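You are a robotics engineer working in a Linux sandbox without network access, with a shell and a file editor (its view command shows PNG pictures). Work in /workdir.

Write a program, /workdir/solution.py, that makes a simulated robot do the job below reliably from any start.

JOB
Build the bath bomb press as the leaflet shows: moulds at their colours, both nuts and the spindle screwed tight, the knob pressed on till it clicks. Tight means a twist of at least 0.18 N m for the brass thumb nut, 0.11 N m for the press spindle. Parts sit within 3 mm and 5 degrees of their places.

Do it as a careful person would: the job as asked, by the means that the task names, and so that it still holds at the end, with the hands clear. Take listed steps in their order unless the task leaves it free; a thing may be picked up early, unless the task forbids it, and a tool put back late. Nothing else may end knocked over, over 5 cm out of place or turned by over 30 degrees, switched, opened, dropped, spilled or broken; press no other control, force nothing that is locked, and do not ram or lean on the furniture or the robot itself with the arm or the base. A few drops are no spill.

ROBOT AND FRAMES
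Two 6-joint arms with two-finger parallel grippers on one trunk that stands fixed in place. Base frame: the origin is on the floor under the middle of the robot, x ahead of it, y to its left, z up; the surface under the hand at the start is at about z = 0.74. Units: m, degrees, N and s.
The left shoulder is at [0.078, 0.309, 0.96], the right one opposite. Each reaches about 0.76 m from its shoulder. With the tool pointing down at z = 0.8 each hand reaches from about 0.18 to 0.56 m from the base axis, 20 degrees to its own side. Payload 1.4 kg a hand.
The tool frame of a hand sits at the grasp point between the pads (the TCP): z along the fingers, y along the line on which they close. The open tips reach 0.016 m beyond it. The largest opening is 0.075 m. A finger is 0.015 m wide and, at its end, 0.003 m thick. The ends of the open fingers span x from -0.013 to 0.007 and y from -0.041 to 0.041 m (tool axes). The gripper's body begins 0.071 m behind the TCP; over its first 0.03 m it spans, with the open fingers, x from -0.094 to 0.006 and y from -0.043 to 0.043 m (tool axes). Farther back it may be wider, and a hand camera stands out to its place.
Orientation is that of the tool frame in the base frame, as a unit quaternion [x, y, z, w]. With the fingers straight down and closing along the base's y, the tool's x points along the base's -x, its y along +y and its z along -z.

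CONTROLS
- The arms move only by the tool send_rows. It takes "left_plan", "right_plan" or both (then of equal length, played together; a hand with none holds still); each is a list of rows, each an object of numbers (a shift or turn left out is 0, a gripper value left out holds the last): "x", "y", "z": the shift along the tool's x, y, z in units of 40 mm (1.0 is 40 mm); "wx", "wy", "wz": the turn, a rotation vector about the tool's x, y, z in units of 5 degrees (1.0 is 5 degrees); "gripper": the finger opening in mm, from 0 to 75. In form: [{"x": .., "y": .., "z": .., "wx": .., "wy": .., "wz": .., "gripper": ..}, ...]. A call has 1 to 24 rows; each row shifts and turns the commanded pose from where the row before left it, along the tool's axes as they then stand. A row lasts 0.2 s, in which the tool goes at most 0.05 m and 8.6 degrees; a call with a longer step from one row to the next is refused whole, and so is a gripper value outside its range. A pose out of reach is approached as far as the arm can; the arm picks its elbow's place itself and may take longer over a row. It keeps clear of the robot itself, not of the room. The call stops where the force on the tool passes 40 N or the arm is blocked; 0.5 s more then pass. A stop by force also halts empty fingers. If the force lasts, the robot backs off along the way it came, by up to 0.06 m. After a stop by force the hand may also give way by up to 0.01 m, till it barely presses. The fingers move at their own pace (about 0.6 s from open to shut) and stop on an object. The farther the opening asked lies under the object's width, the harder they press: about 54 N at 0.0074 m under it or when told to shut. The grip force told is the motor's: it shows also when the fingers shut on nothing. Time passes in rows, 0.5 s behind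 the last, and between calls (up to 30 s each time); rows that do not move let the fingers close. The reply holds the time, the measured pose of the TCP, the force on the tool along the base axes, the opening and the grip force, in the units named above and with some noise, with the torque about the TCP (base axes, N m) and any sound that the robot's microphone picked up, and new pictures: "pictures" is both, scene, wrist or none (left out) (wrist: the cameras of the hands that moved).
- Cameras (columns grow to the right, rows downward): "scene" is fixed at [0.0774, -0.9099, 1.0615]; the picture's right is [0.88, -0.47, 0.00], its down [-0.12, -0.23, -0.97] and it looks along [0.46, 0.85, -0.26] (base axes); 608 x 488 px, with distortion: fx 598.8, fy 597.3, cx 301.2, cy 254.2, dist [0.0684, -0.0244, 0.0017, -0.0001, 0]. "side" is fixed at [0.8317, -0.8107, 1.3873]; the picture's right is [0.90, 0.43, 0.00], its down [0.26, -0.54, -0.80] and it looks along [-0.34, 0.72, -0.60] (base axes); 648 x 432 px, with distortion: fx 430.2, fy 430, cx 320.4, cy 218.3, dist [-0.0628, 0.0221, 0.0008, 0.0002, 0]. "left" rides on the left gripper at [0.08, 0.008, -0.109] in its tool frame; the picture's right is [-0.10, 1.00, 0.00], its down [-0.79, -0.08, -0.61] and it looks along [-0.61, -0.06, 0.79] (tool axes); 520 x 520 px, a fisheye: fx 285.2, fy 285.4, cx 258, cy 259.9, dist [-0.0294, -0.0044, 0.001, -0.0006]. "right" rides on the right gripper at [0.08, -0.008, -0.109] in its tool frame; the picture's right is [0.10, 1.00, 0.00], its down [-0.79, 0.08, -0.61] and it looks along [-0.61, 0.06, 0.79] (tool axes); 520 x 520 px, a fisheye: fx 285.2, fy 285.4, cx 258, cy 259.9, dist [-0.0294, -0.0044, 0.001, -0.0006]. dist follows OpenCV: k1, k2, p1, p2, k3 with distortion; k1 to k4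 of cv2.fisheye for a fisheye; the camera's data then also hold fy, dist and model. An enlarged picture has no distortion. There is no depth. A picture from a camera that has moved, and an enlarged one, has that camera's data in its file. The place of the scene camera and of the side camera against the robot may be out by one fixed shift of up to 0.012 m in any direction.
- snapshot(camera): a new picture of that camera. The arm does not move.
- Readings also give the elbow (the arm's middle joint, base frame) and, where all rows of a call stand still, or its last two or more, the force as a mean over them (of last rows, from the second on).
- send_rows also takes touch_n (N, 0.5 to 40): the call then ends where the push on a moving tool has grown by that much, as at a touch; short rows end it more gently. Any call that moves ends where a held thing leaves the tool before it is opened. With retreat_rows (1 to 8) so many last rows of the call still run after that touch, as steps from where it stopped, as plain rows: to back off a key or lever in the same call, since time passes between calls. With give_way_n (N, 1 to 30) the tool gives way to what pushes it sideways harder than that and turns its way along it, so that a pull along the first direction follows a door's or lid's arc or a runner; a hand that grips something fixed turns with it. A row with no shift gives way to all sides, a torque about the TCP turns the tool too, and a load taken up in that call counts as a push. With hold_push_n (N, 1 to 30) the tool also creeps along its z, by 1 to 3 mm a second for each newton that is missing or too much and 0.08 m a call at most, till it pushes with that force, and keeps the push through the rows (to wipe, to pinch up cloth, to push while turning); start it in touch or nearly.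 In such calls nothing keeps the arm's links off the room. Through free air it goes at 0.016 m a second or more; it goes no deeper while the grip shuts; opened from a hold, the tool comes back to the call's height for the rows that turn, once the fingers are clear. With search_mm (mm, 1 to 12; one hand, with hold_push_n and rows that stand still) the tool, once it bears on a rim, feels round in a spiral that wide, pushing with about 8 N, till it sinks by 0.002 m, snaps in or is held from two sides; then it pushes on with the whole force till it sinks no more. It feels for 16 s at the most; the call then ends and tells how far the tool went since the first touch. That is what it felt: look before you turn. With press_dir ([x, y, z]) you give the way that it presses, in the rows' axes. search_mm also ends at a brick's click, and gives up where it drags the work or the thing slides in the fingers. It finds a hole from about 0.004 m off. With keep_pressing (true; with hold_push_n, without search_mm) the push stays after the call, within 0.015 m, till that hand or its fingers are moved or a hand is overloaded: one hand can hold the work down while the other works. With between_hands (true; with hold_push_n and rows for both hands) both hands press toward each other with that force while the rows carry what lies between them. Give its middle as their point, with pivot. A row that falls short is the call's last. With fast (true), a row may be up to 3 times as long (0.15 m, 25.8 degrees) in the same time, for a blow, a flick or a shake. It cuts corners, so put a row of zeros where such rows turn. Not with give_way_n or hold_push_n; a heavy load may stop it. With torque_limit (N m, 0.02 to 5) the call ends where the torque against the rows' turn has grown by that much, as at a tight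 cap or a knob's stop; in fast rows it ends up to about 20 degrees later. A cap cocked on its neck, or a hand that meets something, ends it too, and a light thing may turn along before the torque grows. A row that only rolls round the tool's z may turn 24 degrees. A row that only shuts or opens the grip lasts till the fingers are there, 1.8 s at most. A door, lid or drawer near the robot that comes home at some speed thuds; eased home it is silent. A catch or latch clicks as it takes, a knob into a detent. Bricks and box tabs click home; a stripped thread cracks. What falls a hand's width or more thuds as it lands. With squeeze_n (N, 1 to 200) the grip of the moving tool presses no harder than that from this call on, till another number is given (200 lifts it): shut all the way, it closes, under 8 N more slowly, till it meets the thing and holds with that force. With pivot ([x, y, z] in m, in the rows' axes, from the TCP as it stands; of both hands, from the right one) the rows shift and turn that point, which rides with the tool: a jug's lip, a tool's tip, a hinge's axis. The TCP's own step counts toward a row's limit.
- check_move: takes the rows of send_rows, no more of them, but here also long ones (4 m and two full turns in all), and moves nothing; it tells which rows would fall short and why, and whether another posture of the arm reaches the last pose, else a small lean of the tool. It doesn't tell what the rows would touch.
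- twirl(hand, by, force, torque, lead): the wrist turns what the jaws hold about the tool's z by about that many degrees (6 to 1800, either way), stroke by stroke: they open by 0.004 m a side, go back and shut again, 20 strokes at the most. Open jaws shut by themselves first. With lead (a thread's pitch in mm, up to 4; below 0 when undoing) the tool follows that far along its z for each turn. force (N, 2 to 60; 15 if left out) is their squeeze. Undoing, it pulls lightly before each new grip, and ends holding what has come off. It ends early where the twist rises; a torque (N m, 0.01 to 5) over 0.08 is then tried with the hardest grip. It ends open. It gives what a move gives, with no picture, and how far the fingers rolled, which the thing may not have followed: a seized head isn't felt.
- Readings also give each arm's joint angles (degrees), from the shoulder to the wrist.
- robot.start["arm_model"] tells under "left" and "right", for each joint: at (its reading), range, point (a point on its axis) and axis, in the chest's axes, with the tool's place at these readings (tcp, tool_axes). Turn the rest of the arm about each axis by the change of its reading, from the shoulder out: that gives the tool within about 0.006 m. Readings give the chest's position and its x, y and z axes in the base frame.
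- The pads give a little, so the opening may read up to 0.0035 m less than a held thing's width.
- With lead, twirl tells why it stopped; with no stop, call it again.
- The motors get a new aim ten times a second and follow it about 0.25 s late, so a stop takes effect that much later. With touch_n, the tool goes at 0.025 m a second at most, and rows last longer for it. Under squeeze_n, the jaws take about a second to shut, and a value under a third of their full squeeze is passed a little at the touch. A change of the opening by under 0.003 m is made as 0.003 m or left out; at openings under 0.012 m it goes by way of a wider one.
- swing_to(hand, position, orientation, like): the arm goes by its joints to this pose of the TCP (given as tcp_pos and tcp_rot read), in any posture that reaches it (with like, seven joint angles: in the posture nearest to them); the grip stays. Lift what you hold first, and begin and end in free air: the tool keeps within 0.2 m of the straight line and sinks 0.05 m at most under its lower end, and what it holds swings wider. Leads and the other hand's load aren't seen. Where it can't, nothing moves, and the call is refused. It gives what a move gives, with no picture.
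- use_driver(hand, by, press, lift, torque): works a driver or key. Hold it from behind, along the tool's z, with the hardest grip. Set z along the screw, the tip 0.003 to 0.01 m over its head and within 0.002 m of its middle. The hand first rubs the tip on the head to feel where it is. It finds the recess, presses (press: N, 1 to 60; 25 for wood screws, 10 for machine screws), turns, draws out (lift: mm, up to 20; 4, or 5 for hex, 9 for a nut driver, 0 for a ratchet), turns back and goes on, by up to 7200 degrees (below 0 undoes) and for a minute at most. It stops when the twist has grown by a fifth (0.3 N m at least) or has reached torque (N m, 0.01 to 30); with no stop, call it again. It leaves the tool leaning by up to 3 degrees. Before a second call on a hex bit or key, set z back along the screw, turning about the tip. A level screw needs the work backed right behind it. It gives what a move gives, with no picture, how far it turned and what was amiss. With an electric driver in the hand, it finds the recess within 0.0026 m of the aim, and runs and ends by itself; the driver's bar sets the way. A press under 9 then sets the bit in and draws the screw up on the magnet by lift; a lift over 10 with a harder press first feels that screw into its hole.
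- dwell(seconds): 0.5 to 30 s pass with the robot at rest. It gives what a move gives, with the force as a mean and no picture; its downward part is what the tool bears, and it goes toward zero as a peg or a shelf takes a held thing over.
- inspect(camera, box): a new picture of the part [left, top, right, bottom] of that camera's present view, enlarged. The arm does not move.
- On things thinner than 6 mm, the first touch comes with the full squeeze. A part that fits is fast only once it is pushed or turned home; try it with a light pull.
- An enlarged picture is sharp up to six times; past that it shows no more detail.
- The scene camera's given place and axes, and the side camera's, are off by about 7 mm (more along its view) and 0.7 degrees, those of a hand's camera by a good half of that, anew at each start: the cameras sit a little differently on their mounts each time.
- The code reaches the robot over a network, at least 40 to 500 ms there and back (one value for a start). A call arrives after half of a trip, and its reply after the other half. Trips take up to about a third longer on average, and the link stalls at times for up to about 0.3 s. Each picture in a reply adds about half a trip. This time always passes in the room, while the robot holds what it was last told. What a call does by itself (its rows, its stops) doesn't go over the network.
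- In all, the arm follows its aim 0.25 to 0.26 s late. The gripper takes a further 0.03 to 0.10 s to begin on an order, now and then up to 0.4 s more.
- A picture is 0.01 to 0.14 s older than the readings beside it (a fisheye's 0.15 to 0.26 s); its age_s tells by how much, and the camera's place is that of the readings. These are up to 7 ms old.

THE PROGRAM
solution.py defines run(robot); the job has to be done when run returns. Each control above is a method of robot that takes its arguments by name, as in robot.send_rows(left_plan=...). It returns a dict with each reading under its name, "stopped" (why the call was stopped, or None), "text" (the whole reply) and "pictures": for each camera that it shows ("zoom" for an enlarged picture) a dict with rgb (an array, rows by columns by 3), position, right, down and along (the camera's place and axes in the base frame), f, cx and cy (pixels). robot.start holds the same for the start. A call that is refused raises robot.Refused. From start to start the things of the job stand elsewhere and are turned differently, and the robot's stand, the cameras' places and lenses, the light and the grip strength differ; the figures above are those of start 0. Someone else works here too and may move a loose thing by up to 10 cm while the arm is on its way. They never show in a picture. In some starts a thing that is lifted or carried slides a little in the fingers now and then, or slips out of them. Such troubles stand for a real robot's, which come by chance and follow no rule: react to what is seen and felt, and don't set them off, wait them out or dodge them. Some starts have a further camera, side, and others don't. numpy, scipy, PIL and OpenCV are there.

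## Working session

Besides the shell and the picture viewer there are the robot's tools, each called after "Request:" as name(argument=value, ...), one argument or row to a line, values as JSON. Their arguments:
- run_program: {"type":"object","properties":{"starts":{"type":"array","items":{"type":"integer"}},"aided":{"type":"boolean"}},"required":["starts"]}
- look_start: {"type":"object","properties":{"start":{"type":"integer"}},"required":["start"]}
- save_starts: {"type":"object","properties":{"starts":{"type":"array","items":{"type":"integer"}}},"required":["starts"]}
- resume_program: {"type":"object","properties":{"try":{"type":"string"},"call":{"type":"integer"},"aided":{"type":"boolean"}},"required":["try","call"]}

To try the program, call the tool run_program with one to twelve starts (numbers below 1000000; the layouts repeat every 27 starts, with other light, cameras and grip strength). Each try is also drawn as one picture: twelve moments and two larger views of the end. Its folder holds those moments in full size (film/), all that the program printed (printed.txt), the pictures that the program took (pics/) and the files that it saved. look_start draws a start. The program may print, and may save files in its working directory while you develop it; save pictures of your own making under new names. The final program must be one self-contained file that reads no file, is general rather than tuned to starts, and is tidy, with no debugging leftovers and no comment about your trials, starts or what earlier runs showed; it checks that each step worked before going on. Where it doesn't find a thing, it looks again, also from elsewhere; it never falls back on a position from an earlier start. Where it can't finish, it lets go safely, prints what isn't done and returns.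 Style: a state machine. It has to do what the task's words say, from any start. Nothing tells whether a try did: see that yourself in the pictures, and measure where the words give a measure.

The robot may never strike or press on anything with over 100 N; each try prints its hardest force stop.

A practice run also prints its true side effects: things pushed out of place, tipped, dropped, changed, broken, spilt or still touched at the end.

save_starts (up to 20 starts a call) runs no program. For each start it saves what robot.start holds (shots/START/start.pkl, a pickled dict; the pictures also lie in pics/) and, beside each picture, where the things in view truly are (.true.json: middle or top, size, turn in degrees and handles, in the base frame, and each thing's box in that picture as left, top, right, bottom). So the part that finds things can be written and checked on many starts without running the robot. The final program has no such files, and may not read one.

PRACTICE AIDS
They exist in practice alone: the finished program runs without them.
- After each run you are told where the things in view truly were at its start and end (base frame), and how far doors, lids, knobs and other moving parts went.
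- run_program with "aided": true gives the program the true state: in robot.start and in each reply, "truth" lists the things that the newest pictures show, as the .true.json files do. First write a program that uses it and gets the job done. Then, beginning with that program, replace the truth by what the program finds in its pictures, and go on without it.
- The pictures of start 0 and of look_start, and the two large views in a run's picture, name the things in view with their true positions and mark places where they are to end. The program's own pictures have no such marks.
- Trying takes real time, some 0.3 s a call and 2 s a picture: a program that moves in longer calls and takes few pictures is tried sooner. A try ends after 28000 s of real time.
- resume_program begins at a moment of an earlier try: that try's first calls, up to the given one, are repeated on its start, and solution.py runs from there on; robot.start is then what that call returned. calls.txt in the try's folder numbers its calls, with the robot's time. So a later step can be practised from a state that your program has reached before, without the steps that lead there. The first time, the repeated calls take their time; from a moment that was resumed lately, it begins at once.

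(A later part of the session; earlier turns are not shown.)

```bash
cd /workdir; cat src/p5_plan.py src/p6_rig.py
```

```text
# ---------------------------------------------------------------- planning

FAR = 30 * MM
APPROACH = 50 * MM
TIPS = 15.5 * MM
# Where the pads may take a round part: their height on it, how far ahead of the TCP, and its width there.
GRIPS = {'lower': [(21, 5.5, 43.8), (2.5, 10.5, 54)], 'upper': [(30.5, 10.5, 54), (9, 5.5, 43.8)],
         'sleeve': [(41, 4.5, 54.8)], 'tube': [(56.5, 9, 21)], 'nut': [(10.5, 11.5, 29)],
         'spindle': [(46, 9.5, 28)], 'knob': [(17, 9.5, 55)]}


class Trouble(Exception):
    """Something has not gone as planned."""


class Room:
    """What a hand must keep clear of: the table, and the things and hands that are not left out."""

    def __init__(self, world, *left_out):
        placed = [(thing.pose(), thing.shape) for thing in world.things
                  if thing not in left_out and thing.parent not in set(left_out) & set(world.arms)]
        placed += [(arm.pose(), hand_shape(arm.opening)) for arm in world.arms if arm not in left_out]
        clouds = [carry(place, shape.cloud) for place, shape in placed]
        self.solids = [(inverse(place), shape) for place, shape in placed]
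        self.cloud = np.vstack([np.zeros((0, 3)), *clouds])
        self.low = np.reshape([cloud.min(0) for cloud in clouds], (-1, 3)) - FAR
        self.high = np.reshape([cloud.max(0) for cloud in clouds], (-1, 3)) + FAR

    def gaps(self, place, shape, floor=TABLE):
        """Points on or near a shape at this place, and how much room there is at each."""
        own = carry(place, shape.cloud)
        gaps = np.minimum(own[:, 2] - floor, FAR)
        for k in np.flatnonzero(((own.max(0) > self.low) & (own.min(0) < self.high)).all(1)):
            near = ((own > self.low[k]) & (own < self.high[k])).all(1)
            local, other = self.solids[k]
            gaps[near] = np.minimum(gaps[near], other.gap(carry(local, own[near])))
        others = self.cloud[((self.cloud > own.min(0) - FAR) & (self.cloud < own.max(0) + FAR)).all(1)]
        return np.vstack([own, others]), np.append(gaps, shape.gap(carry(inverse(place), others)))

    def clear(self, place, shape):
        """Whether a part at this place would lie on the bare table, well away from all else."""
        return self.gaps(shift(-5 * MM * Z) @ place, shape, floor=-1)[1].min() > 25 * MM

    def headway(self, place, shape):
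        """How far to lift a part, so that it comes free though the arm sags."""
        rises = (rise for rise in np.arange(15, 135, 5) * MM if self.gaps(shift(rise * Z) @ place, shape)[1].min() > 6 * MM)
        return next(rises, 15 * MM) + 30 * MM * shape.mass

    def margin(self, tool, hand):
        """The hand's room, as a multiple of how far each part of it may stray."""
        points, gaps = self.gaps(tool, hand)
        return (gaps / straying(points - tool[:3, 3])).min()

    def gap(self, arm, q, opening):
        """The least room round the hand and its load."""
        tool = arm.pose(q)
        movers = [(tool, hand_shape(opening))] + ([(tool @ arm.held.local, arm.held.shape)] if arm.held else [])
        return min(self.gaps(*mover)[1].min() for mover in movers)


def straying(levers):
    return 2.5 * MM + 0.05 * np.minimum(norm(levers), 0.12)


def backed(tool, distance):
    return tool @ shift(-distance * Z)


def outward(arm, place):
    """The heading from an arm's shoulder to a place, in that place's frame."""
    return bearing(place[:3, :3].T @ (place[:3, 3] - arm.points[0]))


def drawn_in(arm, tool, q):
    """The joints for a pose that is drawn toward the shoulder as far as needed; q if none will do."""
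    inward = unit((arm.points[0] - tool[:3, 3]) * (1, 1, 0))
    tries = (arm.solve(shift(pull * inward) @ tool, q) for pull in np.arange(0, 0.25, 0.01))
    return next((found for found in tries if found is not None), q)


def raised(arm, q, height):
    tool = arm.pose(q)
    return q if tool[2, 3] >= height else drawn_in(arm, shift((height - tool[2, 3]) * Z) @ tool, q)


def between(arm, a, b, share):
    """The joints part of the way from a to b, with the tool's height and tilt changed in proportion."""
    q = a + share * (b - a)
    tool, mean = arm.pose(q), (1 - share) * arm.pose(a)[2] + share * arm.pose(b)[2]
    righted = tool @ pose(turn(np.cross(unit(mean[:3]), tool[2, :3])))
    return drawn_in(arm, shift((mean[3] - tool[2, 3]) * Z) @ righted, q)


def route(room, arm, goal, opening):
    """A way to the goal that is as low as leaves enough room."""
    ends = np.array([room.gap(arm, q, opening) - 2 * MM for q in (arm.q, goal)])
    best = -np.inf, None
    for height in (0, 0.82, 0.86, 0.9, 0.94, 0.97, 1.0, 1.04):
        corners, way, spare = [arm.q, raised(arm, arm.q, height), raised(arm, goal, height), goal], [], 0
        for leg, (a, b) in enumerate(itertools.pairwise(corners)):
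            length = arm.spaced([a, b], np.zeros(1))[1]
            for share in np.linspace(0, 1, 2 + int(length / (20 * MM)))[1:-1]:
                way.append(between(arm, a, b, share))
                need = (ends[0], min(ends + 0.3 * length * np.array([share, 1 - share])) if not height else FAR, ends[1])
                spare = min(spare, room.gap(arm, way[-1], opening) - min(need[leg], 22 * MM))
            way.append(b)
        if spare > best[0] + 2 * MM:
            best = spare, way
        if spare == 0:
            break
    note('  route', arm.side, round(max(arm.pose(q)[2, 3] for q in best[1]), 3), round(best[0] / MM, 1))  # dev
    return best[1]


def vantages(world, arm, point, nearest):
    """Tool poses that give a hand's camera a free view of a point from above, each from a new side."""
    room, camera, choices, eyes = Room(world, arm), arm.camera.local, [], []
    screens = [(local, shape) for local, shape in room.solids if shape.gap(carry(local, point[None]))[0] > 3 * MM]
    for distance, heading, tilt, across, down in itertools.product(
            nearest + np.array([0, 0.04, 0.09, 0.15]), range(-90, 91, 30), (-15, 0, 15, 30), (-0.5, 0, 0.5), (-0.7, -0.3)):
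        axes = aimed(outward(arm, shift(point)) + heading * DEG, tilt * DEG)
        ray = axes @ camera[:3, :3] @ unit(np.array([across, down, 1]))
        cost = distance + 0.2 * (1 + ray[2]) + 0.02 * norm([across, down]) + 1e-4 * abs(heading)
        choices.append((cost, point - distance * ray, axes))
    for _, eye, axes in sorted(choices, key=FIRST):
        tool = pose(axes, eye - axes @ camera[:3, 3])
        q = None if any(norm(eye - other) < 0.4 * nearest for other in eyes) else arm.solve(tool)
        if q is not None and arm.ease(q) > 4 * DEG and room.gap(arm, q, 75 * MM) > 25 * MM and not any(
                shape.hides(carry(local, point[None]), carry(local, eye), 2 * MM)[0] for local, shape in screens):
            eyes.append(eye)
            yield tool


@dataclass(eq=False)
class Hold:
    """A way to hold a part: the tool's pose in the part's frame, and the part's width between the pads."""
    tool: np.ndarray
    width: float
    cost: float = 0.0

    def opening(self):
        return min(self.width + 12 * MM, 75 * MM)


def gripping(height, ahead, tilt):
    return shift(height * MM * Z) @ pose(aimed(0, tilt * DEG)) @ shift(-ahead * MM * Z)


def round_holds(name):
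    shape, most = SHAPES[name], 90 if SHAPES[name].reversible else 180
    for rank, (height, ahead, width) in enumerate(next(GRIPS[word] for word in name.split() if word in GRIPS)):
        hand = hand_shape((width + 3) * MM)
        for tilt, short in itertools.product(range(most, -most - 1, -5), (0, 3)):
            tool = gripping(height, ahead + short, tilt)
            if min(shape.gap(carry(tool, hand.cloud)).min(), hand.gap(carry(inverse(tool), shape.cloud)).min()) > 0:
                yield Hold(tool, width * MM, 0.01 * abs(tilt) + 0.1 * short + 0.3 * rank)


def slab_holds(name):
    """Holds across a slab's middle, by its width or by its thickness; bite is how far the tips pass its edge."""
    shape = SHAPES[name]
    wide, _, thick = np.ptp(shape.cloud, axis=0)
    for side, width, height in (0, wide, thick), (90, thick, wide):
        depth = min(height / 2, 7 * MM)
        frame = shift(shape.middle) @ pose(turn(side * DEG * Y)) @ shift((height / 2 - depth) * Z)
        for tilt, lean, bite in itertools.product(range(-30, 21, 10), range(-40, 41, 5), (13, 9, 7, 5)):
            edge = width / 2 * abs(np.sin(lean * DEG)) - depth * np.cos(lean * DEG)
            yield Hold(frame @ pose(aimed(-90 * DEG, tilt * DEG, lean * DEG)) @ shift((edge + bite * MM - TIPS) * Z), width,
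                       0.01 * abs(tilt + 8) + 0.02 * abs(lean) + 0.2 * abs(9 - bite) + 0.005 * side)


@lru_cache
def holds_of(name):
    """The ways to hold a part, cheapest first."""
    return sorted((round_holds if SHAPES[name].round else slab_holds)(name), key=lambda hold: hold.cost)


def flips_of(shape):
    return [pose(), shift(shape.middle) @ pose(turn(np.pi * Y)) @ shift(-shape.middle)][:1 + shape.reversible]


def turns_of(shape, place):
    """The turns of a part about its axis that make no odds to it; a round part's first one leaves its y level."""
    if shape.round:
        return [yawed(bearing(place[2]) + angle * DEG) for angle in range(0, 360, 15)]
    return [pose(), yawed(np.pi)]


def best_turn(room, arm, place, hold, rise, turns, roll=0.0, insist=0.07, least=0.2):
    """The turn of a hold about a part's axis that leaves most room to come, and to go straight up by rise.

    Gives its worth and the turn, which is None if none is worth least. It prefers the wrist near roll.
    """
    hand, choices, best = hand_shape(hold.opening()), [], (-np.inf, -1.0, None)
    for spin in turns:
        tool = place @ spin @ hold.tool
        if tool[2, 2] < -0.3 and carry(tool, hand.cloud)[:, 2].min() > TABLE + 3 * MM * least:
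            column, q, worth = [tool, backed(tool, APPROACH), shift(rise * Z) @ tool], None, 2.5
            for each in column:
                q = arm.solve(each, q)
                if q is None:
                    break
                worth = min(worth, (arm.ease(q) / DEG - 3) / 4)
            else:
                choices.append((insist * abs(arm.roll(q) - roll), worth, column, spin))
    for penalty, worth, column, spin in sorted(choices, key=lambda choice: choice[0] - choice[1]):
        for each in column:
            if worth > max(least, best[0] + penalty):
                worth = min(worth, room.margin(each, hand))
        if worth > max(least, best[0] + penalty):
            best = worth - penalty, worth, spin
    return best[1:]


def releases(name, hold, fall=12 * MM):
    """For each firm stance the best way to let a part go into it, if need be tipped or from a small height.

    Gives the cost, and the part's pose over the origin as it is let go and at rest.
    """
    shape, hand = SHAPES[name], hand_shape(hold.opening()).cloud
    level = yawed(np.pi / 2 - bearing(hold.tool[:, 1])) if shape.round else pose()
    for rest, feet in stances(name):
        tippings, ways = np.arctan2(feet, carry(rest, shape.centre)[2]), []
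        for side, share, spin in itertools.product((0, 1), (0, 0.25, 0.5, 0.75), (level, yawed(np.pi) @ level)):
            tipped = shift(feet[side] * X) @ pose(turn(share * tippings[side] * Y)) @ shift(-feet[side] * X) @ rest @ spin
            tool = tipped @ hold.tool
            drop = max((0.8 * straying(hand) - carry(tool, hand)[:, 2]).max(), 0)
            if drop < fall and tool[2, 2] < -0.3 and abs(tippings).min() > 9 * DEG:
                ways.append((2 * (1 - rest[2, 2]) + share + 0.1 * drop / MM, shift(drop * Z) @ tipped, rest @ spin))
        if ways:
            yield min(ways, key=FIRST)


@dataclass
class Pick:
    """A hand and its hold on a part, which is first flipped and then spun."""
    worth: float
    arm: Arm
    hold: Hold
    flip: np.ndarray = None
    spin: np.ndarray = None


class Planner:
    """Works out which hand should take a part, how, and whether by way of a spot on the table."""

    def __init__(self, world, part, seat, rise):
        self.arms, self.part, self.shape, self.seat, self.rise = world.arms, part, part.shape, seat, rise
        self.room = Room(world, part, *world.arms)
        self.at_seat = lru_cache(None)(self.worth_at_seat)

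    def worth_at_seat(self, arm, hold):
        """A nut is held from straight above and needs room for a whole stroke."""
        if abs(hold.tool[2, 1]) > 0.05 or self.part.name == 'nut' and hold.tool[2, 2] > -0.999:
            return -1
        needs = [turns_of(self.shape, self.seat)]
        if self.part.name == 'nut':
            needs = [[yawed(outward(arm, self.seat) + angle * DEG)] for angle in (-90, 0, 90)]
        return min(best_turn(self.room, arm, self.seat, hold, self.rise, turns)[0] for turns in needs)

    def picks(self, place, rise, **wishes):
        for hold, arm, flip in itertools.product(holds_of(self.part.name), self.arms, flips_of(self.shape)):
            worth, spin = best_turn(self.room, arm, place @ flip, hold, rise, turns_of(self.shape, place @ flip), **wishes)
            if spin is not None:
                yield Pick(min(worth, 1.5) - hold.cost, arm, hold, flip, spin)

    def plan(self, **wishes):
        """The best pick, and whether it serves to put the part straight on its seat."""
        place, picks, best = self.part.pose(), [], (-np.inf, None)
        for least in 0.2, -0.5:
            for pick in self.picks(place, self.room.headway(place, self.shape), least=least, **wishes):
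                if 1.5 - pick.hold.cost < best[0] + 0.01:
                    break
                picks.append(pick)
                there = self.at_seat(pick.arm, pick.hold)
                if there > 0.6:
                    best = max(best, (min(pick.worth, there - pick.hold.cost), pick), key=FIRST)
            if picks:
                return (best[1], True) if best[1] else (self.staging(picks)[0], False)
        raise Trouble(f'the {self.part.name} is out of reach')

    @cached_property
    def free_spots(self):
        spots = grid(np.arange(0.26, 0.56, 0.02), np.arange(-0.5, 0.43, 0.02), [TABLE])
        return spots[[self.room.clear(shift(spot), self.shape) for spot in spots]]

    def spots(self, giver):
        """Some free spots within easy reach of this hand and of one that can fit the part."""
        spots = self.free_spots
        strains = {arm: abs(norm((spots - arm.points[0])[:, :2]) - 0.36) for arm in self.arms}
        takers = [arm for arm in self.arms if any(self.at_seat(arm, hold) > 0.6 for hold in holds_of(self.part.name)[:4])]
        costs = np.maximum(strains[giver], np.min([strains[arm] for arm in takers or self.arms], 0))
        costs += 0.3 * norm(spots - self.seat[:3, 3])
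        return spots[peaks(spots, 1 / (0.1 + costs), 50 * MM, 6, 0)] if len(spots) else spots

    def handy(self, place):
        """Whether a part could be taken from this pose to its seat, or to a more upright stance."""
        return any(self.at_seat(pick.arm, pick.hold) > 0.6
                   or any(rest[2, 2] > place[2, 2] + 0.3 for _, _, rest in releases(self.part.name, pick.hold))
                   for pick in self.picks(place, 20 * MM, least=0.8))

    def staging(self, picks):
        """The pick by which to set the part down where it is handier, with its poses as it is let go and at rest."""
        yaws = [yawed(angle * DEG) for angle in range(0, 360, 30 if self.shape.round else 180)]
        for fussy, fall in (True, 12 * MM), (False, 60 * MM):
            options = [(cost - pick.worth, pick, tipped, rest)
                       for pick in picks for cost, tipped, rest in releases(self.part.name, pick.hold, fall)]
            for _, pick, tipped, rest in sorted(options, key=FIRST)[:40]:
                hold = Hold(tipped @ pick.hold.tool, pick.hold.width)
                for spot in self.spots(pick.arm):
                    untried = yaws
                    for _ in range(1 if rest[2, 2] > 0.99 else 4):
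                        _, yaw = best_turn(self.room, pick.arm, shift(spot), hold, 30 * MM, untried, least=0.5)
                        if yaw is not None and (not fussy or self.handy(shift(spot) @ yaw @ rest)):
                            return pick, shift(spot) @ yaw @ tipped, shift(spot) @ yaw @ rest
                        untried = [] if yaw is None else [other for other in untried if other is not yaw]
        raise Trouble(f'there is nowhere to set down the {self.part.name}')


# ---------------------------------------------------------------- moving and looking

# How far things may shift unseen: in the fingers, on the table, and as they are let go.
SLIP = spread((2, 0.3, 3), (1, 5, 1))
NUDGE = spread((4, 4, 0.3), (0.3, 0.3, 2))
SETTLE = spread((3, 3, 2), 3)


class Rig:
    """The robot, and what it has learnt of itself and of the things."""

    def __init__(self, robot):
        self.robot, self.world = robot, World(robot.start)
        self.left, self.right = self.arms = self.world.arms
        self.watched, self.heard = {}, ''

    def other(self, arm):
        return self.right if arm is self.left else self.left

    def nearest(self, point):
        return min(self.arms, key=lambda arm: norm(point - arm.points[0]))

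    def call(self, control, **arguments):
        try:
            reply = getattr(self.robot, control)(**arguments)
        except self.robot.Refused as refusal:
            raise Trouble(str(refusal)) from refusal
        self.heard += str(reply.get('heard') or '')
        for arm in self.arms:
            if arm.side + '_tcp_pos' in reply:
                arm.read(reply)
        return reply

    def send(self, plans, **options):
        """Sends rows for one or both arms; gives why they were stopped, if they were."""
        for first in range(0, max(map(len, plans.values())), 24):
            rows = {arm.side + '_plan': plan[first:first + 24] for arm, plan in plans.items()}
            reply = self.call('send_rows', **rows, **options)
            stopped = reply['stopped'] or next((key for key in reply if 'out of reach' in key), None)
            if stopped:
                note('  stopped:', stopped)  # dev
                for arm in plans:
                    arm.relax()
                return stopped
        return None

    def glide(self, ways, pace, opening=None, free=True, **options):
        """Takes arms through joint angles, starting and ending gently, at up to pace metres a row.

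        Where an arm ends in free air, its next move is reckoned from where it has got to.
        Gives whether a torque limit ended the move.
        """
        length = max(arm.spaced([arm.goal, *way], np.zeros(1))[1] for arm, way in ways.items())
        ramp = min(1 + pace / (12 * MM), 2 if options.get('fast') else 5)
        for count in itertools.count(1):
            speeds = np.minimum(np.minimum(np.arange(count) + 1, count - np.arange(count)) / ramp, 1)
            if speeds.sum() * pace >= length:
                break
        shares, first = speeds.cumsum() / speeds.sum(), [] if opening is None else [{'gripper': opening / MM}]
        plans = {arm: first + arm.rows(arm.spaced([arm.goal, *way], shares)[0]) + [{}] for arm, way in ways.items()}
        stopped = self.send(plans, **options)
        if any(arm.held and arm.empty() for arm in ways):
            raise Trouble('a part has slipped out of the fingers')
        if stopped and not ('torque_limit' in options and 'torque' in stopped):
            raise Trouble(stopped)
        for arm in ways if free else ():
            if arm.strain() > 0:
                arm.goal = arm.aim
                self.ease_off(arm)
                arm.relax()
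                raise Trouble(f'the {arm.side} hand is held up')
            arm.goal = arm.q
        return bool(stopped)

    def ease_off(self, arm):
        """Takes the command back to where the arm is, so that it no longer pushes."""
        self.glide({arm: [arm.q]}, 8 * MM, free=False)

    def joints(self, arm, tool, near):
        q = arm.solve(tool, near)
        q = arm.solve(tool) if q is None else q
        if q is None:
            raise Trouble('a pose is out of reach')
        return q

    def travel(self, arm, tool, opening=None):
        """Takes a hand to a pose, over whatever is in the way."""
        way = route(Room(self.world, arm), arm, self.joints(arm, tool, arm.q), max(arm.opening, opening or 0))
        self.glide({arm: way}, 42 * MM, opening)

    def line(self, arm, tool):
        """The joints that take the tool straight to a pose."""
        start, way = arm.pose(arm.goal), [arm.goal]
        move = to_twist(inverse(start) @ tool)
        for share in np.linspace(0, 1, 2 + int(norm(move[:3]) / (10 * MM)))[1:]:
            way.append(self.joints(arm, start @ from_twist(share * move), way[-1]))
        return way[1:]

    def slide(self, arm, tool, pace=10 * MM, free=True):
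        self.glide({arm: self.line(arm, tool)}, pace, free=free)

    def rise(self, arm, height):
        way = [arm.q]
        for step in np.linspace(0, height, 2 + int(height / (10 * MM)))[1:]:
            way.append(raised(arm, way[-1], arm.pose()[2, 3] + step))
        self.glide({arm: way}, 12 * MM)

    def grip(self, arms, opening):
        self.send({arm: [{'gripper': opening / MM}] for arm in arms}, squeeze_n=200)

    def look(self, arm):
        view = View(self.call('snapshot', camera=arm.side)['pictures'][arm.side])
        self.world.absorb(view, arm, self.watched | {each.held: SLIP for each in self.arms if each.held})
        shown(self, view)  # dev
        return view

    def take(self, arm, part, width):
        """Shuts the fingers on a part, which they centre and square up."""
        self.grip([arm], 0)
        note('  took', part.name, round(arm.opening / MM, 1))  # dev
        if abs(arm.opening - width) > 6.5 * MM or arm.empty():
            raise Trouble(f'the fingers missed the {part.name}')
        arm.held = part
        self.world.hand_over(part, arm)
        flat = width < 20 * MM
        axes = np.array([Z] if part.shape.round else [X, Y] if flat else [Y])
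        points = part.shape.middle + 15 * MM * np.vstack([axes, -axes])
        self.world.loosen(part, spread((0.5, 3, 0.5), (30 if flat else 3, 1, 0 if part.shape.round else 3)))
        for _ in range(2):
            across = np.tile(part.local[1, :3], (len(points), 1))
            slope = np.hstack([across, np.cross(points, across)]) / (0.2 * MM)
            self.world.learn(part, arm, part.local, slope.T @ slope, -slope.T @ carry(part.local, points)[:, 1] / (0.2 * MM))

    def disown(self, arm, onto):
        """Takes the part in the fingers to be borne by something else from now on."""
        if arm.held:
            self.world.hand_over(arm.held, onto)
            self.world.loosen(arm.held, spread((1, 1, 2), (1.5, 1.5, 0.5)))
            arm.held = None

    def let_go(self, arm, onto):
        """Opens the fingers and draws them off the part."""
        self.disown(arm, onto)
        self.grip([arm], min(arm.opening + 12 * MM, 75 * MM))
        self.glide({arm: [drawn_in(arm, backed(arm.pose(), distance * MM), arm.q) for distance in (10, 20, 32)]}, 14 * MM)
```

```bash
cd /workdir; sed -n 1,300p src/p7_job.py
```

```text
# ---------------------------------------------------------------- the job

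WORK_PLACE = np.array([0.30, 0.0, TABLE + 19 * MM])
# Where the hands look from and where they rest: x, y, z, heading and tilt.
LOOKOUTS = {'left': [(0.36, 0.22, 0.96, -40, 15), (0.42, 0.12, 0.95, -30, 15), (0.44, 0.08, 0.94, -75, 8),
                     (0.48, 0.19, 0.94, 0, 15), (0.49, 0.33, 0.94, 0, 15), (0.49, 0.31, 0.93, 45, 12)],
            'right': [(0.42, -0.13, 0.95, 10, 15), (0.44, -0.22, 0.94, 60, 5), (0.48, -0.34, 0.94, 0, 15),
                      (0.46, -0.50, 0.94, -10, 15), (0.49, -0.46, 0.93, -50, 12), (0.55, -0.46, 0.93, 0, 25)]}
REST = {'left': (0.29, 0.42, 0.97, 0, 0), 'right': (0.29, -0.42, 0.97, 0, 0)}
PATIENCE = 10
CLICKS = ('snap', 'click')


def lookout(x, y, z, heading, tilt):
    return pose(aimed(heading * DEG, tilt * DEG), (x, y, z))


@dataclass(eq=False)
class Step:
    """A part to fit, in millimetres: its seat on the base and the heights at which its foot meets a rim.

    It has so much play at the last rim, is centred on the part of another step, and is lowered
    to so far short of its seat. part is set once the step is done.
    """
    name: str
    tray: str = 'cream tray'
    y: float = 0.0
    z: float = 0.0
    rims: tuple = ()
    play: float = 1.0
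    on: 'Step' = None
    short: float = 0.0
    torque: float = 0.0
    part: Body = None
    stagings: int = 0
    troubles: int = 0

    def fastens(self):
        return self.torque > 0 or self.name == 'knob'


def leaflet():
    lowers = [Step(colour + ' lower mould', 'black tray', y, -5, (0,), 1.3) for colour, y in POCKETS.items()]
    sleeves = [Step('sleeve', 'black tray', lower.y, 0, (25,), 2, lower) for lower in lowers]
    uppers = [Step(colour + ' upper mould', 'black tray', sleeve.y, 26.2, (52,), 2, sleeve)
              for colour, sleeve in zip(POCKETS, sleeves)]
    tubes = [Step('tube', y=y, rims=(120, 97)) for y in (-POST, POST)]
    plate, bar = Step('plate', 'blue tray', z=63, rims=(120, 97), short=5), Step('bar', 'blue tray', z=96.2, rims=(120,))
    nuts = [Step('nut', y=y, z=110.2, rims=(120,), short=6, torque=0.18) for y in (-POST, POST)]
    spindle = Step('spindle', z=75.2, rims=(110.2,), play=1.5, on=bar, short=11, torque=0.11)
    knob = Step('knob', z=126.2, rims=(136.2,), play=1.5, on=spindle)
    return [Step('base', 'blue tray'), *lowers, *sleeves, *uppers, *tubes, plate, bar, *nuts, spindle, knob]


class Job(Rig):
    """The state machine: each state is a method that returns the next one, or raises Trouble."""

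    def __init__(self, robot):
        super().__init__(robot)
        self.steps = leaflet()
        self.base = self.world.add('base', shift(WORK_PLACE + (0.17, -0.08, 0)), np.zeros((6, 6)))
        self.world.things.remove(self.base)
        self.step, self.arm = self.steps[0], self.right
        self.part = self.hold = self.spin = None
        self.direct, self.eyes, self.idle = False, [], []
        self.last_seen, self.unfound = {}, set()

    # ---- finding the things

    def missing(self):
        names = [step.name for step in self.steps]
        for thing in self.world.things:
            if thing.name in names:
                names.remove(thing.name)
        return names

    def known(self, name):
        return [thing for thing in self.world.things if thing.name == name]

    def guesses(self, name):
        """Poses in which a missing part may well be."""
        places = [self.last_seen[name]] if name in self.last_seen else []
        if name == 'spindle':
            places += [tray.pose() @ shift(SPINDLE_STAND * MM) for tray in self.known('cream tray')]
        if name == self.step.name:
            places += [self.seat(height) for height in {self.step.z, self.step.z + self.step.short, *self.step.rims}]
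        return places

    def lose(self, body):
        note('  lost', body.name, body.pose()[:3, 3] / MM)  # dev
        self.last_seen[body.name] = body.pose()
        self.unfound.discard(body.name)
        if body is self.base:
            self.world.things.remove(body)
            self.steps[0].part = None
        else:
            self.world.forget(body)
            self.part = None

    def park(self, arm):
        if norm((arm.pose() - lookout(*REST[arm.side]))[:3, 3]) > 30 * MM:
            self.travel(arm, lookout(*REST[arm.side]))

    def survey(self):
        """Looks over the table with both hands and finds the kit."""
        views = []
        for places in zip(*(LOOKOUTS[arm.side] for arm in self.arms)):
            self.glide({arm: [drawn_in(arm, lookout(*place), arm.q)] for arm, place in zip(self.arms, places)}, 42 * MM)
            for arm in self.right, self.left:
                views.append(self.look(arm))
                if not self.known('base'):
                    self.world.locate(self.base, views[-1])
        trays = list(dict.fromkeys(step.tray for step in self.steps))
        self.world.find([name for name in self.missing() if name not in ('base', 'spindle')] + trays, views)
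        self.world.find(['spindle'], views, self.guesses('spindle'))
        note('missing', self.missing())  # dev
        return self.choose

    def search(self):
        """Looks for a missing thing at one spot after another, outward from where it should be."""
        name = next(name for name in self.missing() if name not in self.unfound)
        tray = next(step.tray for step in self.steps if step.name == name)
        likely = [self.last_seen.get(name), *(each.pose() for each in self.known(tray)), self.base.pose()]
        first = next(place for place in likely if place is not None)[:3, 3] * (1, 1, 0) + WORK_PLACE[2] * Z
        spots = grid((0.29, 0.47, 0.65), np.arange(-0.63, 0.46, 0.18), [WORK_PLACE[2]])
        count, self.watched = len(self.world.things), {}
        for spot in [first, *sorted(spots, key=lambda spot: norm(spot - first))]:
            arm, views = self.nearest(spot), []
            self.park(self.other(arm))
            for tool in itertools.islice(vantages(self.world, arm, spot, 0.17 + 0.7 * SHAPES[name].radius), 2):
                self.travel(arm, tool, None if arm.held else 75 * MM)
                views.append(self.look(arm))
                views[-1].focus = spot
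                if not self.known('base'):
                    self.world.locate(self.base, views[-1])
            if name != 'base':
                self.world.find([name], views, self.guesses(name), upset=True)
            if len(self.world.things) > count:
                return self.choose
        self.unfound.add(name)
        return self.choose

    # ---- deciding what to do

    def choose(self):
        """Turns to the first step that is not done, and to the part for it."""
        if set(self.missing()) - self.unfound:
            return self.search
        if self.arm.held:
            return self.set_down
        self.step = step = next((step for step in self.steps if not step.part and not skipped(step)), None)
        if step is None or step.name == STOP_AT:
            return self.finish
        parts = [part for part in self.known(step.name) if all(part is not other.part for other in self.steps)]
        if not parts:
            step.troubles += PATIENCE // 3
            self.unfound.discard(step.name)
            raise Trouble(f'no {step.name} is in sight')
        if step.name == 'base':
            return self.check_base
        self.part = min(parts, key=lambda part: norm((part.pose() - self.seat())[:3, 3]))
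        if step.fastens() and self.sits(step.rims[0] - step.z + 2, 12):
            self.world.hand_over(self.part, self.base)
            self.arm = self.nearest(self.seat()[:3, 3])
            return self.regrip
        return self.tick_off if self.sits() else self.plan

    def seat(self, height=None):
        """Where the step's part is to sit, or to hover with its foot at a height over the base."""
        step = self.step
        place = np.array([0, step.y, step.z if height is None else height]) * MM
        if step.on:
            below = step.on.part.local
            place[:2] = (below[:3, 3] + below[:3, 2] * (step.rims[0] * MM - below[2, 3]) / below[2, 2])[:2]
        return self.base.pose() @ shift(place)

    def sits(self, above=2.7, degrees=4.5):
        """Whether the part is upright on its seat, or at most so many millimetres above it."""
        shape = self.part.shape
        place = max((inverse(self.seat()) @ self.part.pose() @ flip for flip in flips_of(shape)), key=lambda place: place[2, 2])
        ends = np.outer((1, -1), (not shape.round) * POST * MM * Y)
        offs = (carry(place, ends * np.sign(place[1, 1])) - ends) / MM
        note('  sits', *offs[:2 - shape.round], round(np.degrees(np.arccos(min(place[2, 2], 1))), 1))  # dev
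        return (norm(offs[:, :2]).max() < 4 and -6 < offs[:, 2].min() and offs[:, 2].max() < above
                and place[2, 2] > np.cos(degrees * DEG))

    def planner(self):
        step = self.step
        return Planner(self.world, self.part, self.seat(step.z + step.short), (step.rims[0] - step.z + 15) * MM)

    def plan(self):
        """Settles how to take the part; after trouble it comes at it from another side."""
        wishes = {'roll': wrap(1.3 * self.step.troubles, 3.5), 'insist': 0.6} if self.step.troubles else {}
        pick, self.direct = self.planner().plan(**wishes)
        self.step.stagings += not self.direct
        if self.step.stagings > PATIENCE:
            return self.finish
        self.world.reframe(self.part, pick.flip)
        self.arm, self.hold = pick.arm, Hold(pick.spin @ pick.hold.tool, pick.hold.width)
        note('  plan', pick.arm.side, self.direct, round(pick.worth, 2), round(pick.hold.cost, 2), pick.hold.tool[2, :3], self.part.pose()[:3, 3] / MM, self.part.pose()[:3, 2])  # dev
        return self.grasp

    def tick_off(self):
        """Counts the step as done; that the part sits level on its seat tells where exactly it is."""
        step, part = self.step, self.part
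        self.world.hand_over(part, self.base)
        level = max((part.local @ flip for flip in flips_of(part.shape)), key=lambda place: place[2, 2])
        self.world.reframe(part, inverse(part.local) @ level)
        seat = inverse(self.base.pose()) @ self.seat() @ yawed(bearing(part.local[:, 0]))
        doubt = spread((0.6 * step.play, 0.6 * step.play, 1.5 if step.fastens() else 0.4), (0.4, 0.4, 90))
        self.world.learn(part, self.base, seat, np.diag(doubt ** -2))
        note('  ticked', part.local[:3, 3] / MM)  # dev
        step.part, self.part = part, None
        return self.choose

    # ---- the base

    def check_base(self):
        place = self.base.pose()
        near = norm((place[:3, 3] - WORK_PLACE)[:2]) < 25 * MM and abs(place[1, 0]) < np.sin(8 * DEG)
        note('  base', place[:3, 3] / MM, bearing(place[:, 0]) / DEG)  # dev
        if near or self.step.stagings > 3 or any(step.part for step in self.steps if step.name == 'plate'):
            self.step.part = self.base
            return self.choose
        return self.grasp_base

    def base_goal(self):
        return shift(WORK_PLACE) @ yawed(np.pi * (self.base.pose()[1, 1] < 0))

    def post_hold(self, arm):
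        """How a hand should hold the post on its side, in the base's frame."""
        side, goal = np.sign(arm.points[0, 1]), self.base_goal()
        post, room, choices = pose(goal[:3, :3]) @ shift(side * POST * MM * Y), Room(self.world, *self.arms), []
        for tilt, heading in itertools.product(range(0, 41, 10), range(-90, 31, 15)):
            hold = Hold(post @ yawed(side * heading * DEG) @ gripping(84, 6, tilt), 28 * MM)
            worths = [best_turn(room, arm, place, hold, 45 * MM, [pose()])[0] for place in (self.base.pose(), goal)]
            choices.append((min(worths) - 0.02 * tilt - 0.004 * abs(heading), hold.tool))
        note('  post', arm.side, round(max(choices, key=FIRST)[0], 2))  # dev
        return max(choices, key=FIRST)[1]

    def grasp_base(self):
        """Each hand takes one post."""
        self.watched, self.part = {self.base: NUDGE}, self.base
        holds = {arm: self.post_hold(arm) for arm in self.arms}
        for arm in sorted(self.arms, key=lambda arm: norm((arm.pose() - self.base.pose() @ holds[arm])[:3, 3])):
            self.travel(arm, backed(self.base.pose() @ holds[arm], APPROACH + 10 * MM), 40 * MM)
            self.look(arm)
            if not self.base.seen():
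                raise Trouble('the base is not where it was')
        for _ in range(2):
            self.glide({arm: self.line(arm, self.base.pose() @ holds[arm]) for arm in self.arms}, 12 * MM)
            for arm in self.arms:
                self.look(arm)
        self.grip(self.arms, 0)
        if any(abs(arm.opening - 12 * MM) > 5 * MM for arm in self.arms):
            raise Trouble('the fingers missed a post')
        return self.move_base

    def move_base(self):
        """Both hands lift the base and set it down where both can work on it, or wherever one of them loses it."""
        start, goal, lift = self.base.pose(), self.base_goal(), shift(35 * MM * Z)
        holds = {arm: inverse(start) @ arm.pose() for arm in self.arms}
        self.step.stagings += 1
        try:
            for place in start, shift((start - goal)[1, 3] * Y) @ goal, goal:
                self.glide({arm: self.line(arm, lift @ place @ holds[arm]) for arm in self.arms}, 15 * MM, free=False)
        except Trouble:
            arm = max(self.arms, key=lambda arm: arm.opening)
            place = arm.pose() @ inverse(holds[arm])
            goal = shift((*place[:2, 3], WORK_PLACE[2])) @ yawed(bearing(place[:, 0]))
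        self.base.local = goal
        self.world.loosen(self.base, spread((5, 5, 0.3), (0.1, 0.1, 2)))
        with contextlib.suppress(Trouble):
            ways = {arm: [arm.goal] if arm.empty() else self.line(arm, goal @ holds[arm]) for arm in self.arms}
            self.glide(ways, 15 * MM, free=False)
        self.grip(self.arms, 40 * MM)
        self.glide({arm: self.line(arm, backed(arm.pose(), 70 * MM)) for arm in self.arms}, 18 * MM)
        self.eyes = self.arms
        if not self.watch():
            raise Trouble('the base is not where it was put')
        self.part = None
        return self.choose

    # ---- taking a part

    def grasp(self):
        arm, part, hold = self.arm, self.part, self.hold
        self.watched, self.eyes, planned = {part: NUDGE}, [arm], part.pose() @ hold.tool
        self.park(self.other(arm))
        self.travel(arm, backed(planned, APPROACH), hold.opening())
        for attempt in range(7):
            if not self.watch():
                raise Trouble(f'the {part.name} is not where it was')
            tool = part.pose() @ hold.tool
            miss = to_twist(inverse(tool) @ arm.pose())
            note('  at grasp', miss / spread(1, 1))  # dev
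            if (abs(miss[:3]) < (1 + 0.1 * attempt) * np.array([1.7, 1.7, 1.3]) * MM).all():
                break
```

```bash
cd /workdir; sed -n 301,600p src/p7_job.py; cat src/p8_run.py src/dev.py
```

```text
            if not attempt and Room(self.world, part, arm).margin(tool, hand_shape(hold.opening())) < -0.8:
                raise Trouble(f'there is no room to take the {part.name}')
            lined_up = attempt > 3 or attempt and (miss[2] > -6 * MM or abs(miss[1]) < 2.2 * MM and miss[2] > -35 * MM)
            self.slide(arm, backed(tool, 0 if lined_up else 28 * MM))
        self.take(arm, part, hold.width)
        self.watched = {}
        self.rise(arm, Room(self.world, *self.arms).headway(part.pose(), part.shape))
        self.look(arm)
        note('  in hand', to_twist(part.local @ hold.tool) / spread(1, 1))  # dev
        return self.bring if self.direct and not self.belied(part) else self.set_down

    def belied(self, body):
        """Whether the last picture should have shown a thing well, and did not."""
        return body.fit is not None and body.fit.count > 40 and body.fit.merit() < 0.35

    def watch(self):
        """Looks with the hands that are near; gives whether any of them saw the part."""
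        sightings = []
        for arm in self.eyes:
            self.look(arm)
            sightings.append(self.part.seen())
        return any(sightings)

    def in_hand(self):
        return Hold(inverse(self.part.local), self.arm.opening)

    def set_down(self):
        """Puts the part on a free spot, from where it is easier to fit."""
        arm, part = self.arm, self.part
        _, place, rest = self.planner().staging([Pick(0, arm, self.in_hand())])
        note('  stage', place[:3, 3] / MM, place[:3, 2], rest[:3, 2])  # dev
        self.watched, self.eyes = {}, [arm]
        self.park(self.other(arm))
        self.travel(arm, shift(25 * MM * Z) @ place @ inverse(part.local))
        self.look(arm)
        self.slide(arm, shift(6 * MM * Z) @ place @ inverse(part.local))
        self.slide(arm, shift(-1.5 * MM * Z) @ place @ inverse(part.local), 3 * MM, free=False)
        note('  set down', to_twist(inverse(place) @ part.pose()) / spread(1, 1))  # dev
        self.let_go(arm, None)
        part.local = shift((part.local - place)[:3, 3] * (1, 1, 0)) @ rest
        self.world.loosen(part, spread((2, 2, 1), 2))
        self.watched = {part: NUDGE}
        if not self.watch():
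            self.lose(part)
        return self.choose

    # ---- fitting it

    def tool(self, height, aside=np.zeros(6)):
        """The tool's pose with the held part over its seat, its foot at a height over the base."""
        return self.seat(height) @ from_twist(aside) @ self.spin @ inverse(self.part.local)

    def off(self, height):
        """The held part's twist from that place."""
        return to_twist(inverse(self.seat(height)) @ self.part.pose() @ inverse(self.spin))

    def bring(self):
        """Holds the part over its seat; the other hand looks at the far end of a long one."""
        arm, part, step, planner = self.arm, self.part, self.step, self.planner()
        wishes = {'roll': -100 * DEG, 'insist': 2} if step.torque and part.local[2, 2] < -0.99 else {}
        _, self.spin = best_turn(planner.room, arm, planner.seat, self.in_hand(), planner.rise,
                                 turns_of(part.shape, planner.seat), least=-0.6, **wishes)
        if self.spin is None:
            raise Trouble(f'the {part.name} sits badly in the fingers')
        self.watched = {self.base: NUDGE}
        self.travel(arm, self.tool(step.rims[0] + 15))
        self.look(arm)
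        if self.belied(self.base):
            self.lose(self.base)
            raise Trouble('the base is not where it was')
        if not part.shape.round:
            helper = self.other(arm)
            end = min(carry(part.pose(), np.outer((1, -1), POST * MM * Y)), key=lambda end: norm(end - helper.points[0]))
            for tool in itertools.islice(vantages(self.world, helper, end, 0.17), 1):
                self.travel(helper, tool)
                self.look(helper)
                self.eyes = [arm, helper]
        return self.enter

    def align(self, height, play, aside):
        """Nudges the hovering part till its holes or its foot lie true over the seat."""
        reach = 0 if self.part.shape.round else POST * MM
        for attempt in range(5):
            miss = self.off(height) - aside
            note('    align', miss / spread(1, 1))  # dev
            if norm([abs(miss[0]) + reach * abs(miss[5]), miss[1]]) < play * MM and abs(miss[2]) < 2.5 * MM:
                break
            kept = miss * (0, 0, 0, 1, reach == 0, reach == 0) * (attempt > 0 and norm(miss[3:5]) < 1 * DEG)
            self.slide(self.arm, self.tool(height, aside + kept), 6 * MM)

    def enter(self):
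        """Passes each rim; where the part lands on one, it tries again a little to the side."""
        arm, part, step = self.arm, self.part, self.step
        for rim in step.rims:
            play = step.play if rim == step.rims[-1] else 2.5
            for attempt in range(8):
                aside = 0.8 * play * MM * max(attempt - 1, 0) ** 0.5 * np.append(turn(2.4 * attempt * Z)[0], np.zeros(3))
                self.align(rim + 4, 1.6, aside)
                self.watch()
                self.align(rim + 4, max(play / 2, 0.8), aside)
                aside[3:] = self.off(rim)[3:] * (1, 1, part.shape.round)
                self.slide(arm, self.tool(max(rim - 6, step.z - 1), aside), 3 * MM, free=False)
                self.watch()
                note('  entered', self.off(rim) / spread(1, 1))  # dev
                if self.off(rim)[2] < -2.5 * MM:
                    break
                self.slide(arm, self.tool(rim + 4))
            else:
                raise Trouble(f'the {part.name} does not go in')
        return self.press if step.name == 'knob' else self.lower

    def lower(self):
        arm, step = self.arm, self.step
        for push in 1, 6:
            self.slide(arm, self.tool(step.z + step.short - push), 8 * MM, free=False)
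            self.watch()
            note('  seated', self.off(step.z) / spread(1, 1))  # dev
            if self.off(step.z + step.short)[2] < 2.5 * MM:
                break
        else:
            raise Trouble(f'the {step.name} sticks')
        if not step.torque:
            return self.release
        if self.part.local[2, 2] < -0.99:
            self.idle = []
            return self.screw
        self.let_go(arm, self.base)
        return self.regrip

    def release(self):
        self.watched = {self.base: NUDGE, self.part: SETTLE}
        self.let_go(self.arm, self.base)
        if not (self.watch() and self.sits()):
            raise Trouble(f'the {self.part.name} does not sit in its place')
        return self.tick_off

    # ---- fastening it

    def arc(self, push=0.0):
        """The joints for a clockwise stroke round the part, held from above and pushed down by so many millimetres."""
        arm, way = self.arm, []
        place = self.seat((inverse(self.base.pose()) @ self.part.pose())[2, 3] / MM)
        for share in np.linspace(0, 1, 27):
            turned = shift(-push * (1 + share) * MM * Z) @ place @ yawed(outward(arm, place) + (130 - 260 * share) * DEG)
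            way.append(arm.solve(turned @ holds_of(self.step.name)[0].tool))
        way = [q for q in way if q is not None and abs(arm.roll(q)) < 103 * DEG]
        if not way:
            raise Trouble(f'the {self.step.name} is out of reach')
        return way

    def regrip(self):
        """Sets the open fingers, from straight above, round a part that stands on its thread or stub."""
        arm, self.hold = self.arm, holds_of(self.step.name)[0]
        self.watched, self.eyes, self.idle = {self.base: NUDGE, self.part: SETTLE}, [arm], []
        self.park(self.other(arm))
        for distance in 30, 0:
            way = self.arc()
            tool = backed(arm.pose(way[0 if self.step.torque else len(way) // 2]), distance * MM)
            if distance:
                self.travel(arm, tool, self.hold.opening())
            else:
                self.slide(arm, tool)
            if not self.watch():
                raise Trouble(f'the {self.step.name} is not where it was')
        return self.screw if self.step.torque else self.press

    def screw(self):
        """One stroke, with a grip so light that it slips before the thread can strip."""
        arm = self.arm
        self.disown(arm, self.base)
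        way = [q for q in self.arc(1) if arm.roll(q) > arm.roll(arm.q) + 3 * DEG] or [arm.q]
        stopped = self.glide({arm: way}, 130 * MM, 0, free=False, squeeze_n=12, fast=True, torque_limit=0.15)
        note('   turned', stopped, arm.twist, arm.opening, round(arm.roll(arm.q) / DEG), self.part.local[2, 3] / MM - self.step.z)  # dev
        if abs(arm.opening - self.hold.width) > 6 * MM:
            raise Trouble(f'the fingers missed the {self.step.name}')
        if stopped or arm.twist > 0.14:
            return self.tighten
        self.idle.append(arm.twist)
        self.part.local = shift(-0.8 * MM * Z) @ self.part.local
        self.world.loosen(self.part, spread((0.1, 0.1, 0.4), 0.1))
        return self.rewind

    def rewind(self):
        arm = self.arm
        if len(self.idle) > 24:
            raise Trouble(f'the {self.step.name} does not come tight')
        way = [q for q in self.arc()[::-1] if arm.roll(q) < arm.roll(arm.q) - 3 * DEG] or [arm.q]
        self.glide({arm: way}, 130 * MM, self.hold.opening(), fast=True)
        self.look(arm)
        return self.screw

    def tighten(self):
        """Turns on by degrees with the full grip, till the twist is well over the one asked and the joints' own."""
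        arm, twists = self.arm, [0.0]
        self.grip([arm], 0)
        start, own = arm.pose(), max(np.median(self.idle or [0]), 0.03)
        for angle in range(1, 60):
            q = arm.solve(start @ yawed(angle * DEG), arm.q)
            if q is None or angle > 12 and max(twists[-6:]) < own + 0.07:
                break
            self.glide({arm: [q]}, 10 * MM, free=False)
            twists.append(arm.twist)
            note('   twist', angle, arm.twist, round(arm.roll(arm.q) / DEG, 1))  # dev
            if np.mean(twists[-2:]) > self.step.torque + own + max(0.13 - 0.0015 * angle, 0.07):
                self.ease_off(arm)
                return self.release
        self.ease_off(arm)
        self.idle.append(own)
        return self.rewind

    def press(self):
        """Pushes the knob down, harder and harder, till it is heard to snap on."""
        arm, self.heard = self.arm, ''
        self.disown(arm, self.base)
        self.grip([arm], 0)
        start = arm.pose()
        for depth in np.arange(7, 64, 7) * MM:
            self.slide(arm, shift(-depth * Z) @ start, 4 * MM, free=False)
            note('   pressed', depth, arm.push, self.heard)  # dev
            if arm.push > 29 or any(sound in self.heard for sound in CLICKS):
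                break
        self.ease_off(arm)
        if not any(sound in self.heard for sound in CLICKS):
            raise Trouble('the knob has not clicked')
        return self.release

    # ---- when things go wrong

    def recover(self):
        """Gets the hands into free air, and sees whether the part is still where it is thought to be."""
        self.step.troubles += 1
        if self.step.troubles > PATIENCE + 2 * bool(self.arm.held):
            return self.finish
        if self.arm.empty():
            self.disown(self.arm, None)
        for arm in self.arms:
            if not arm.held and arm.opening < 70 * MM and arm.pose()[2, 3] < 0.93:
                self.grip([arm], min(max(arm.opening + 12 * MM, 40 * MM), 75 * MM))
            if arm.held:
                self.rise(arm, Room(self.world, *self.arms).headway(arm.held.pose(), arm.held.shape) + 10 * MM)
            elif arm.pose()[2, 3] < 0.93:
                self.rise(arm, 45 * MM)
        if self.part in self.world.things:
            self.watched = {self.part: NUDGE if self.part is self.base else SETTLE}
            self.eyes = self.arms if self.part is self.base else [self.arm]
            if not self.watch() and not self.arm.held:
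                self.lose(self.part)
        return self.choose

    def finish(self):
        """Lowers and lets go what is still held, clears the hands and tells what is left to do."""
        arm = self.arm
        if arm.held:
            with contextlib.suppress(Trouble):
                height = carry(arm.held.pose(), arm.held.shape.cloud)[:, 2].min() - TABLE
                self.glide({arm: self.line(arm, shift(-height * Z) @ arm.pose())}, 5 * MM, free=False, touch_n=8)
        for arm in self.arms:
            with contextlib.suppress(Trouble):
                if arm.held or self.step and arm.pose()[2, 3] < 0.93:
                    self.let_go(arm, None)
            with contextlib.suppress(Trouble):
                self.park(arm)
        undone = [step.name for step in self.steps if not step.part]
        print('Not done: ' + ', '.join(undone) if undone else 'The press is built.')


def run(robot):
    job = Job(robot)
    state = job.survey
    while state:
        try:
            state = state()
        except (Trouble, np.linalg.LinAlgError) as trouble:
            print(f'Trouble with the {job.step.name}: {trouble}')
            state = job.recover


import pickle, os, time, sys, traceback
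np.set_printoptions(precision=2, suppress=True, linewidth=200)
class Rec:
    def __init__(s, robot):
        s.r = robot; s.start = robot.start; s.Refused = robot.Refused; s.f = open('log.pkl', 'wb'); s.put(('start', {}, robot.start)); s.n = 0; s.clock = 0
    def put(s, x): pickle.dump(x, s.f); s.f.flush()
    def __getattr__(s, n):
        def f(**k):
            j = s.__dict__.get('job'); key = j and j.arm.side + '_plan'
            if j and j.arm.held and s.state in ('bring', 'set_down') and len(k.get(key, ())) > 7:
                w = next((w for w in DROP if w in j.step.name and DROP[w]), None)
                if w:
                    share = DROP[w].pop(0)
                    if share is not None:
                        rows = [dict(r) for r in k[key][:max(3, int(share * len(k[key])))]]; rows[-2]['gripper'] = 75; note('DROP', share)
                        r = s.r.send_rows(**{key: rows}); s.put((n, {key: rows}, r)); s.n += 1
                        r = s.r.send_rows(**{key: [{'gripper': 0}]}); r = dict(r, stopped='the held thing left the tool'); s.put((n, {}, r)); s.n += 1; return r
            r = getattr(s.r, n)(**k); s.put((n, k, r)); s.n += 1; s.clock = r.get('clock', s.clock); return r
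        return f
REC = None
def note(*a):
    with open('notes.txt', 'a') if REC else open(os.dup(1), 'w') as f: print('%4d %4.0f' % (REC.n, REC.clock) if REC else '', *a, file=f)
def shown(rig, v):
    W = rig.world; sc = 1.5
    note('    look', v.arm.side[0], ' '.join('%s:%.2f' % (t.name[:1] + t.name[-11:-8] if ' m' in t.name else t.name[:5], t.fit.merit()) for t in W.things if t.fit and (t.fit.merit() < 0.5 and t.fit.count > 40 and 'tray' not in t.name or t in rig.watched or t is v.arm.held)))
    if not REC: return
    im = cv2.resize(v.rgb, None, fx=sc, fy=sc, interpolation=cv2.INTER_CUBIC); im = (255 * np.clip(im / np.percentile(im, 99), 0, 1) ** 0.8).astype('uint8'); cam = v.arm.camera.pose()
    for t in W.things:
        T = inverse(cam) @ t.pose(); e = visible(v, t.shape, T, v.screens + W.screens(cam, t))[0]
        for u in v.project(carry(T, e[:, :3])): cv2.circle(im, tuple(int(x) for x in ((u + 0.5) * sc - 0.5) * 16), 12, (0, 255, 0) if t.seen() else (255, 0, 0), -1, cv2.LINE_AA, 4)
    os.makedirs('ov', exist_ok=True); cv2.imwrite('ov/%04d.jpg' % REC.n, im[..., ::-1])
class Un(pickle.Unpickler):
    def find_class(s, m, n): return globals()[n] if n in globals() and not m.startswith(('numpy', 'scipy')) else super().find_class(m, n)
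class Pk(pickle.Pickler):
    def reducer_override(s, o):
        if isinstance(o, type) and globals().get(o.__name__) is o and not o.__module__.startswith(('numpy', 'scipy')): return eval, (repr(o.__name__),)
        return NotImplemented
def dump(x):
    seen_ = {}
    def go(o):
        if id(o) in seen_: return seen_[id(o)]
        if isinstance(o, Shape): return ('@shape', next((k for k in SHAPES if SHAPES[k] is o), None))
        if isinstance(o, (list, tuple, set)): return type(o)(go(e) for e in o)
        if isinstance(o, dict): return ['@dict'] + [(go(k), go(v)) for k, v in o.items()]
        if globals().get(type(o).__name__) is type(o) and hasattr(o, '__dict__'):
            d = seen_[id(o)] = {'@': type(o).__name__}
            d.update({k: go(v) for k, v in o.__dict__.items() if k != 'robot'}); return d
        return o
    return go(x)
def undump(x):
    seen_ = {}
    def go(o):
        if isinstance(o, tuple) and len(o) == 2 and isinstance(o[0], str) and o[0] == '@shape': return SHAPES.get(o[1])
        if isinstance(o, list) and o and isinstance(o[0], str) and o[0] == '@dict': return {go(k): go(v) for k, v in o[1:]}
        if isinstance(o, (list, tuple)): return type(o)(go(e) for e in o)
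        if isinstance(o, dict):
            if id(o) not in seen_:
                r = seen_[id(o)] = object.__new__(globals()[o['@']]); r.__dict__.update({k: go(v) for k, v in o.items() if k != '@'})
            return seen_[id(o)]
        return o
    return go(x)
def checkpoint(job, state):
    note('==', state.__name__, job.step.name if job.step else '', job.arm.side if job.arm else '')
    if REC:
        os.makedirs('st', exist_ok=True); os.path.exists('st/%04d.pkl' % REC.n) or pickle.dump((state.__name__, dump(job)), open('st/%04d.pkl' % REC.n, 'wb'))
def restore(path):
    name, d = pickle.load(open(path, 'rb')); job = undump(d); return job, getattr(job, name)
def run(robot):
    global REC
    REC = Rec(robot)
    if RESUME:
        job, state = restore(RESUME); job.robot = REC; [setattr(a.hand,'shape',hand_shape(a.opening)) for a in job.arms]; REC.n = int(RESUME[-8:-4])
    else:
        job = Job(REC); state = job.survey
    REC.job = job; t0 = time.time(); said = []
    try:
        while state:
            checkpoint(job, state); REC.state = state.__name__
            try:
                state = state()
            except Trouble as trouble:
                note('TROUBLE', trouble); said.append('%d %s: %s' % (REC.n, job.step.name, str(trouble)[-45:])); state = job.recover
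    except Exception:
        note(traceback.format_exc()); print(traceback.format_exc()[-300:])
    print('%.0f s real, %.0f s;' % (time.time() - t0, REC.clock), '; '.join(said[:12]))
DROP = {}
SKIP = ()
def skipped(step): return any(s in step.name for s in SKIP)
```

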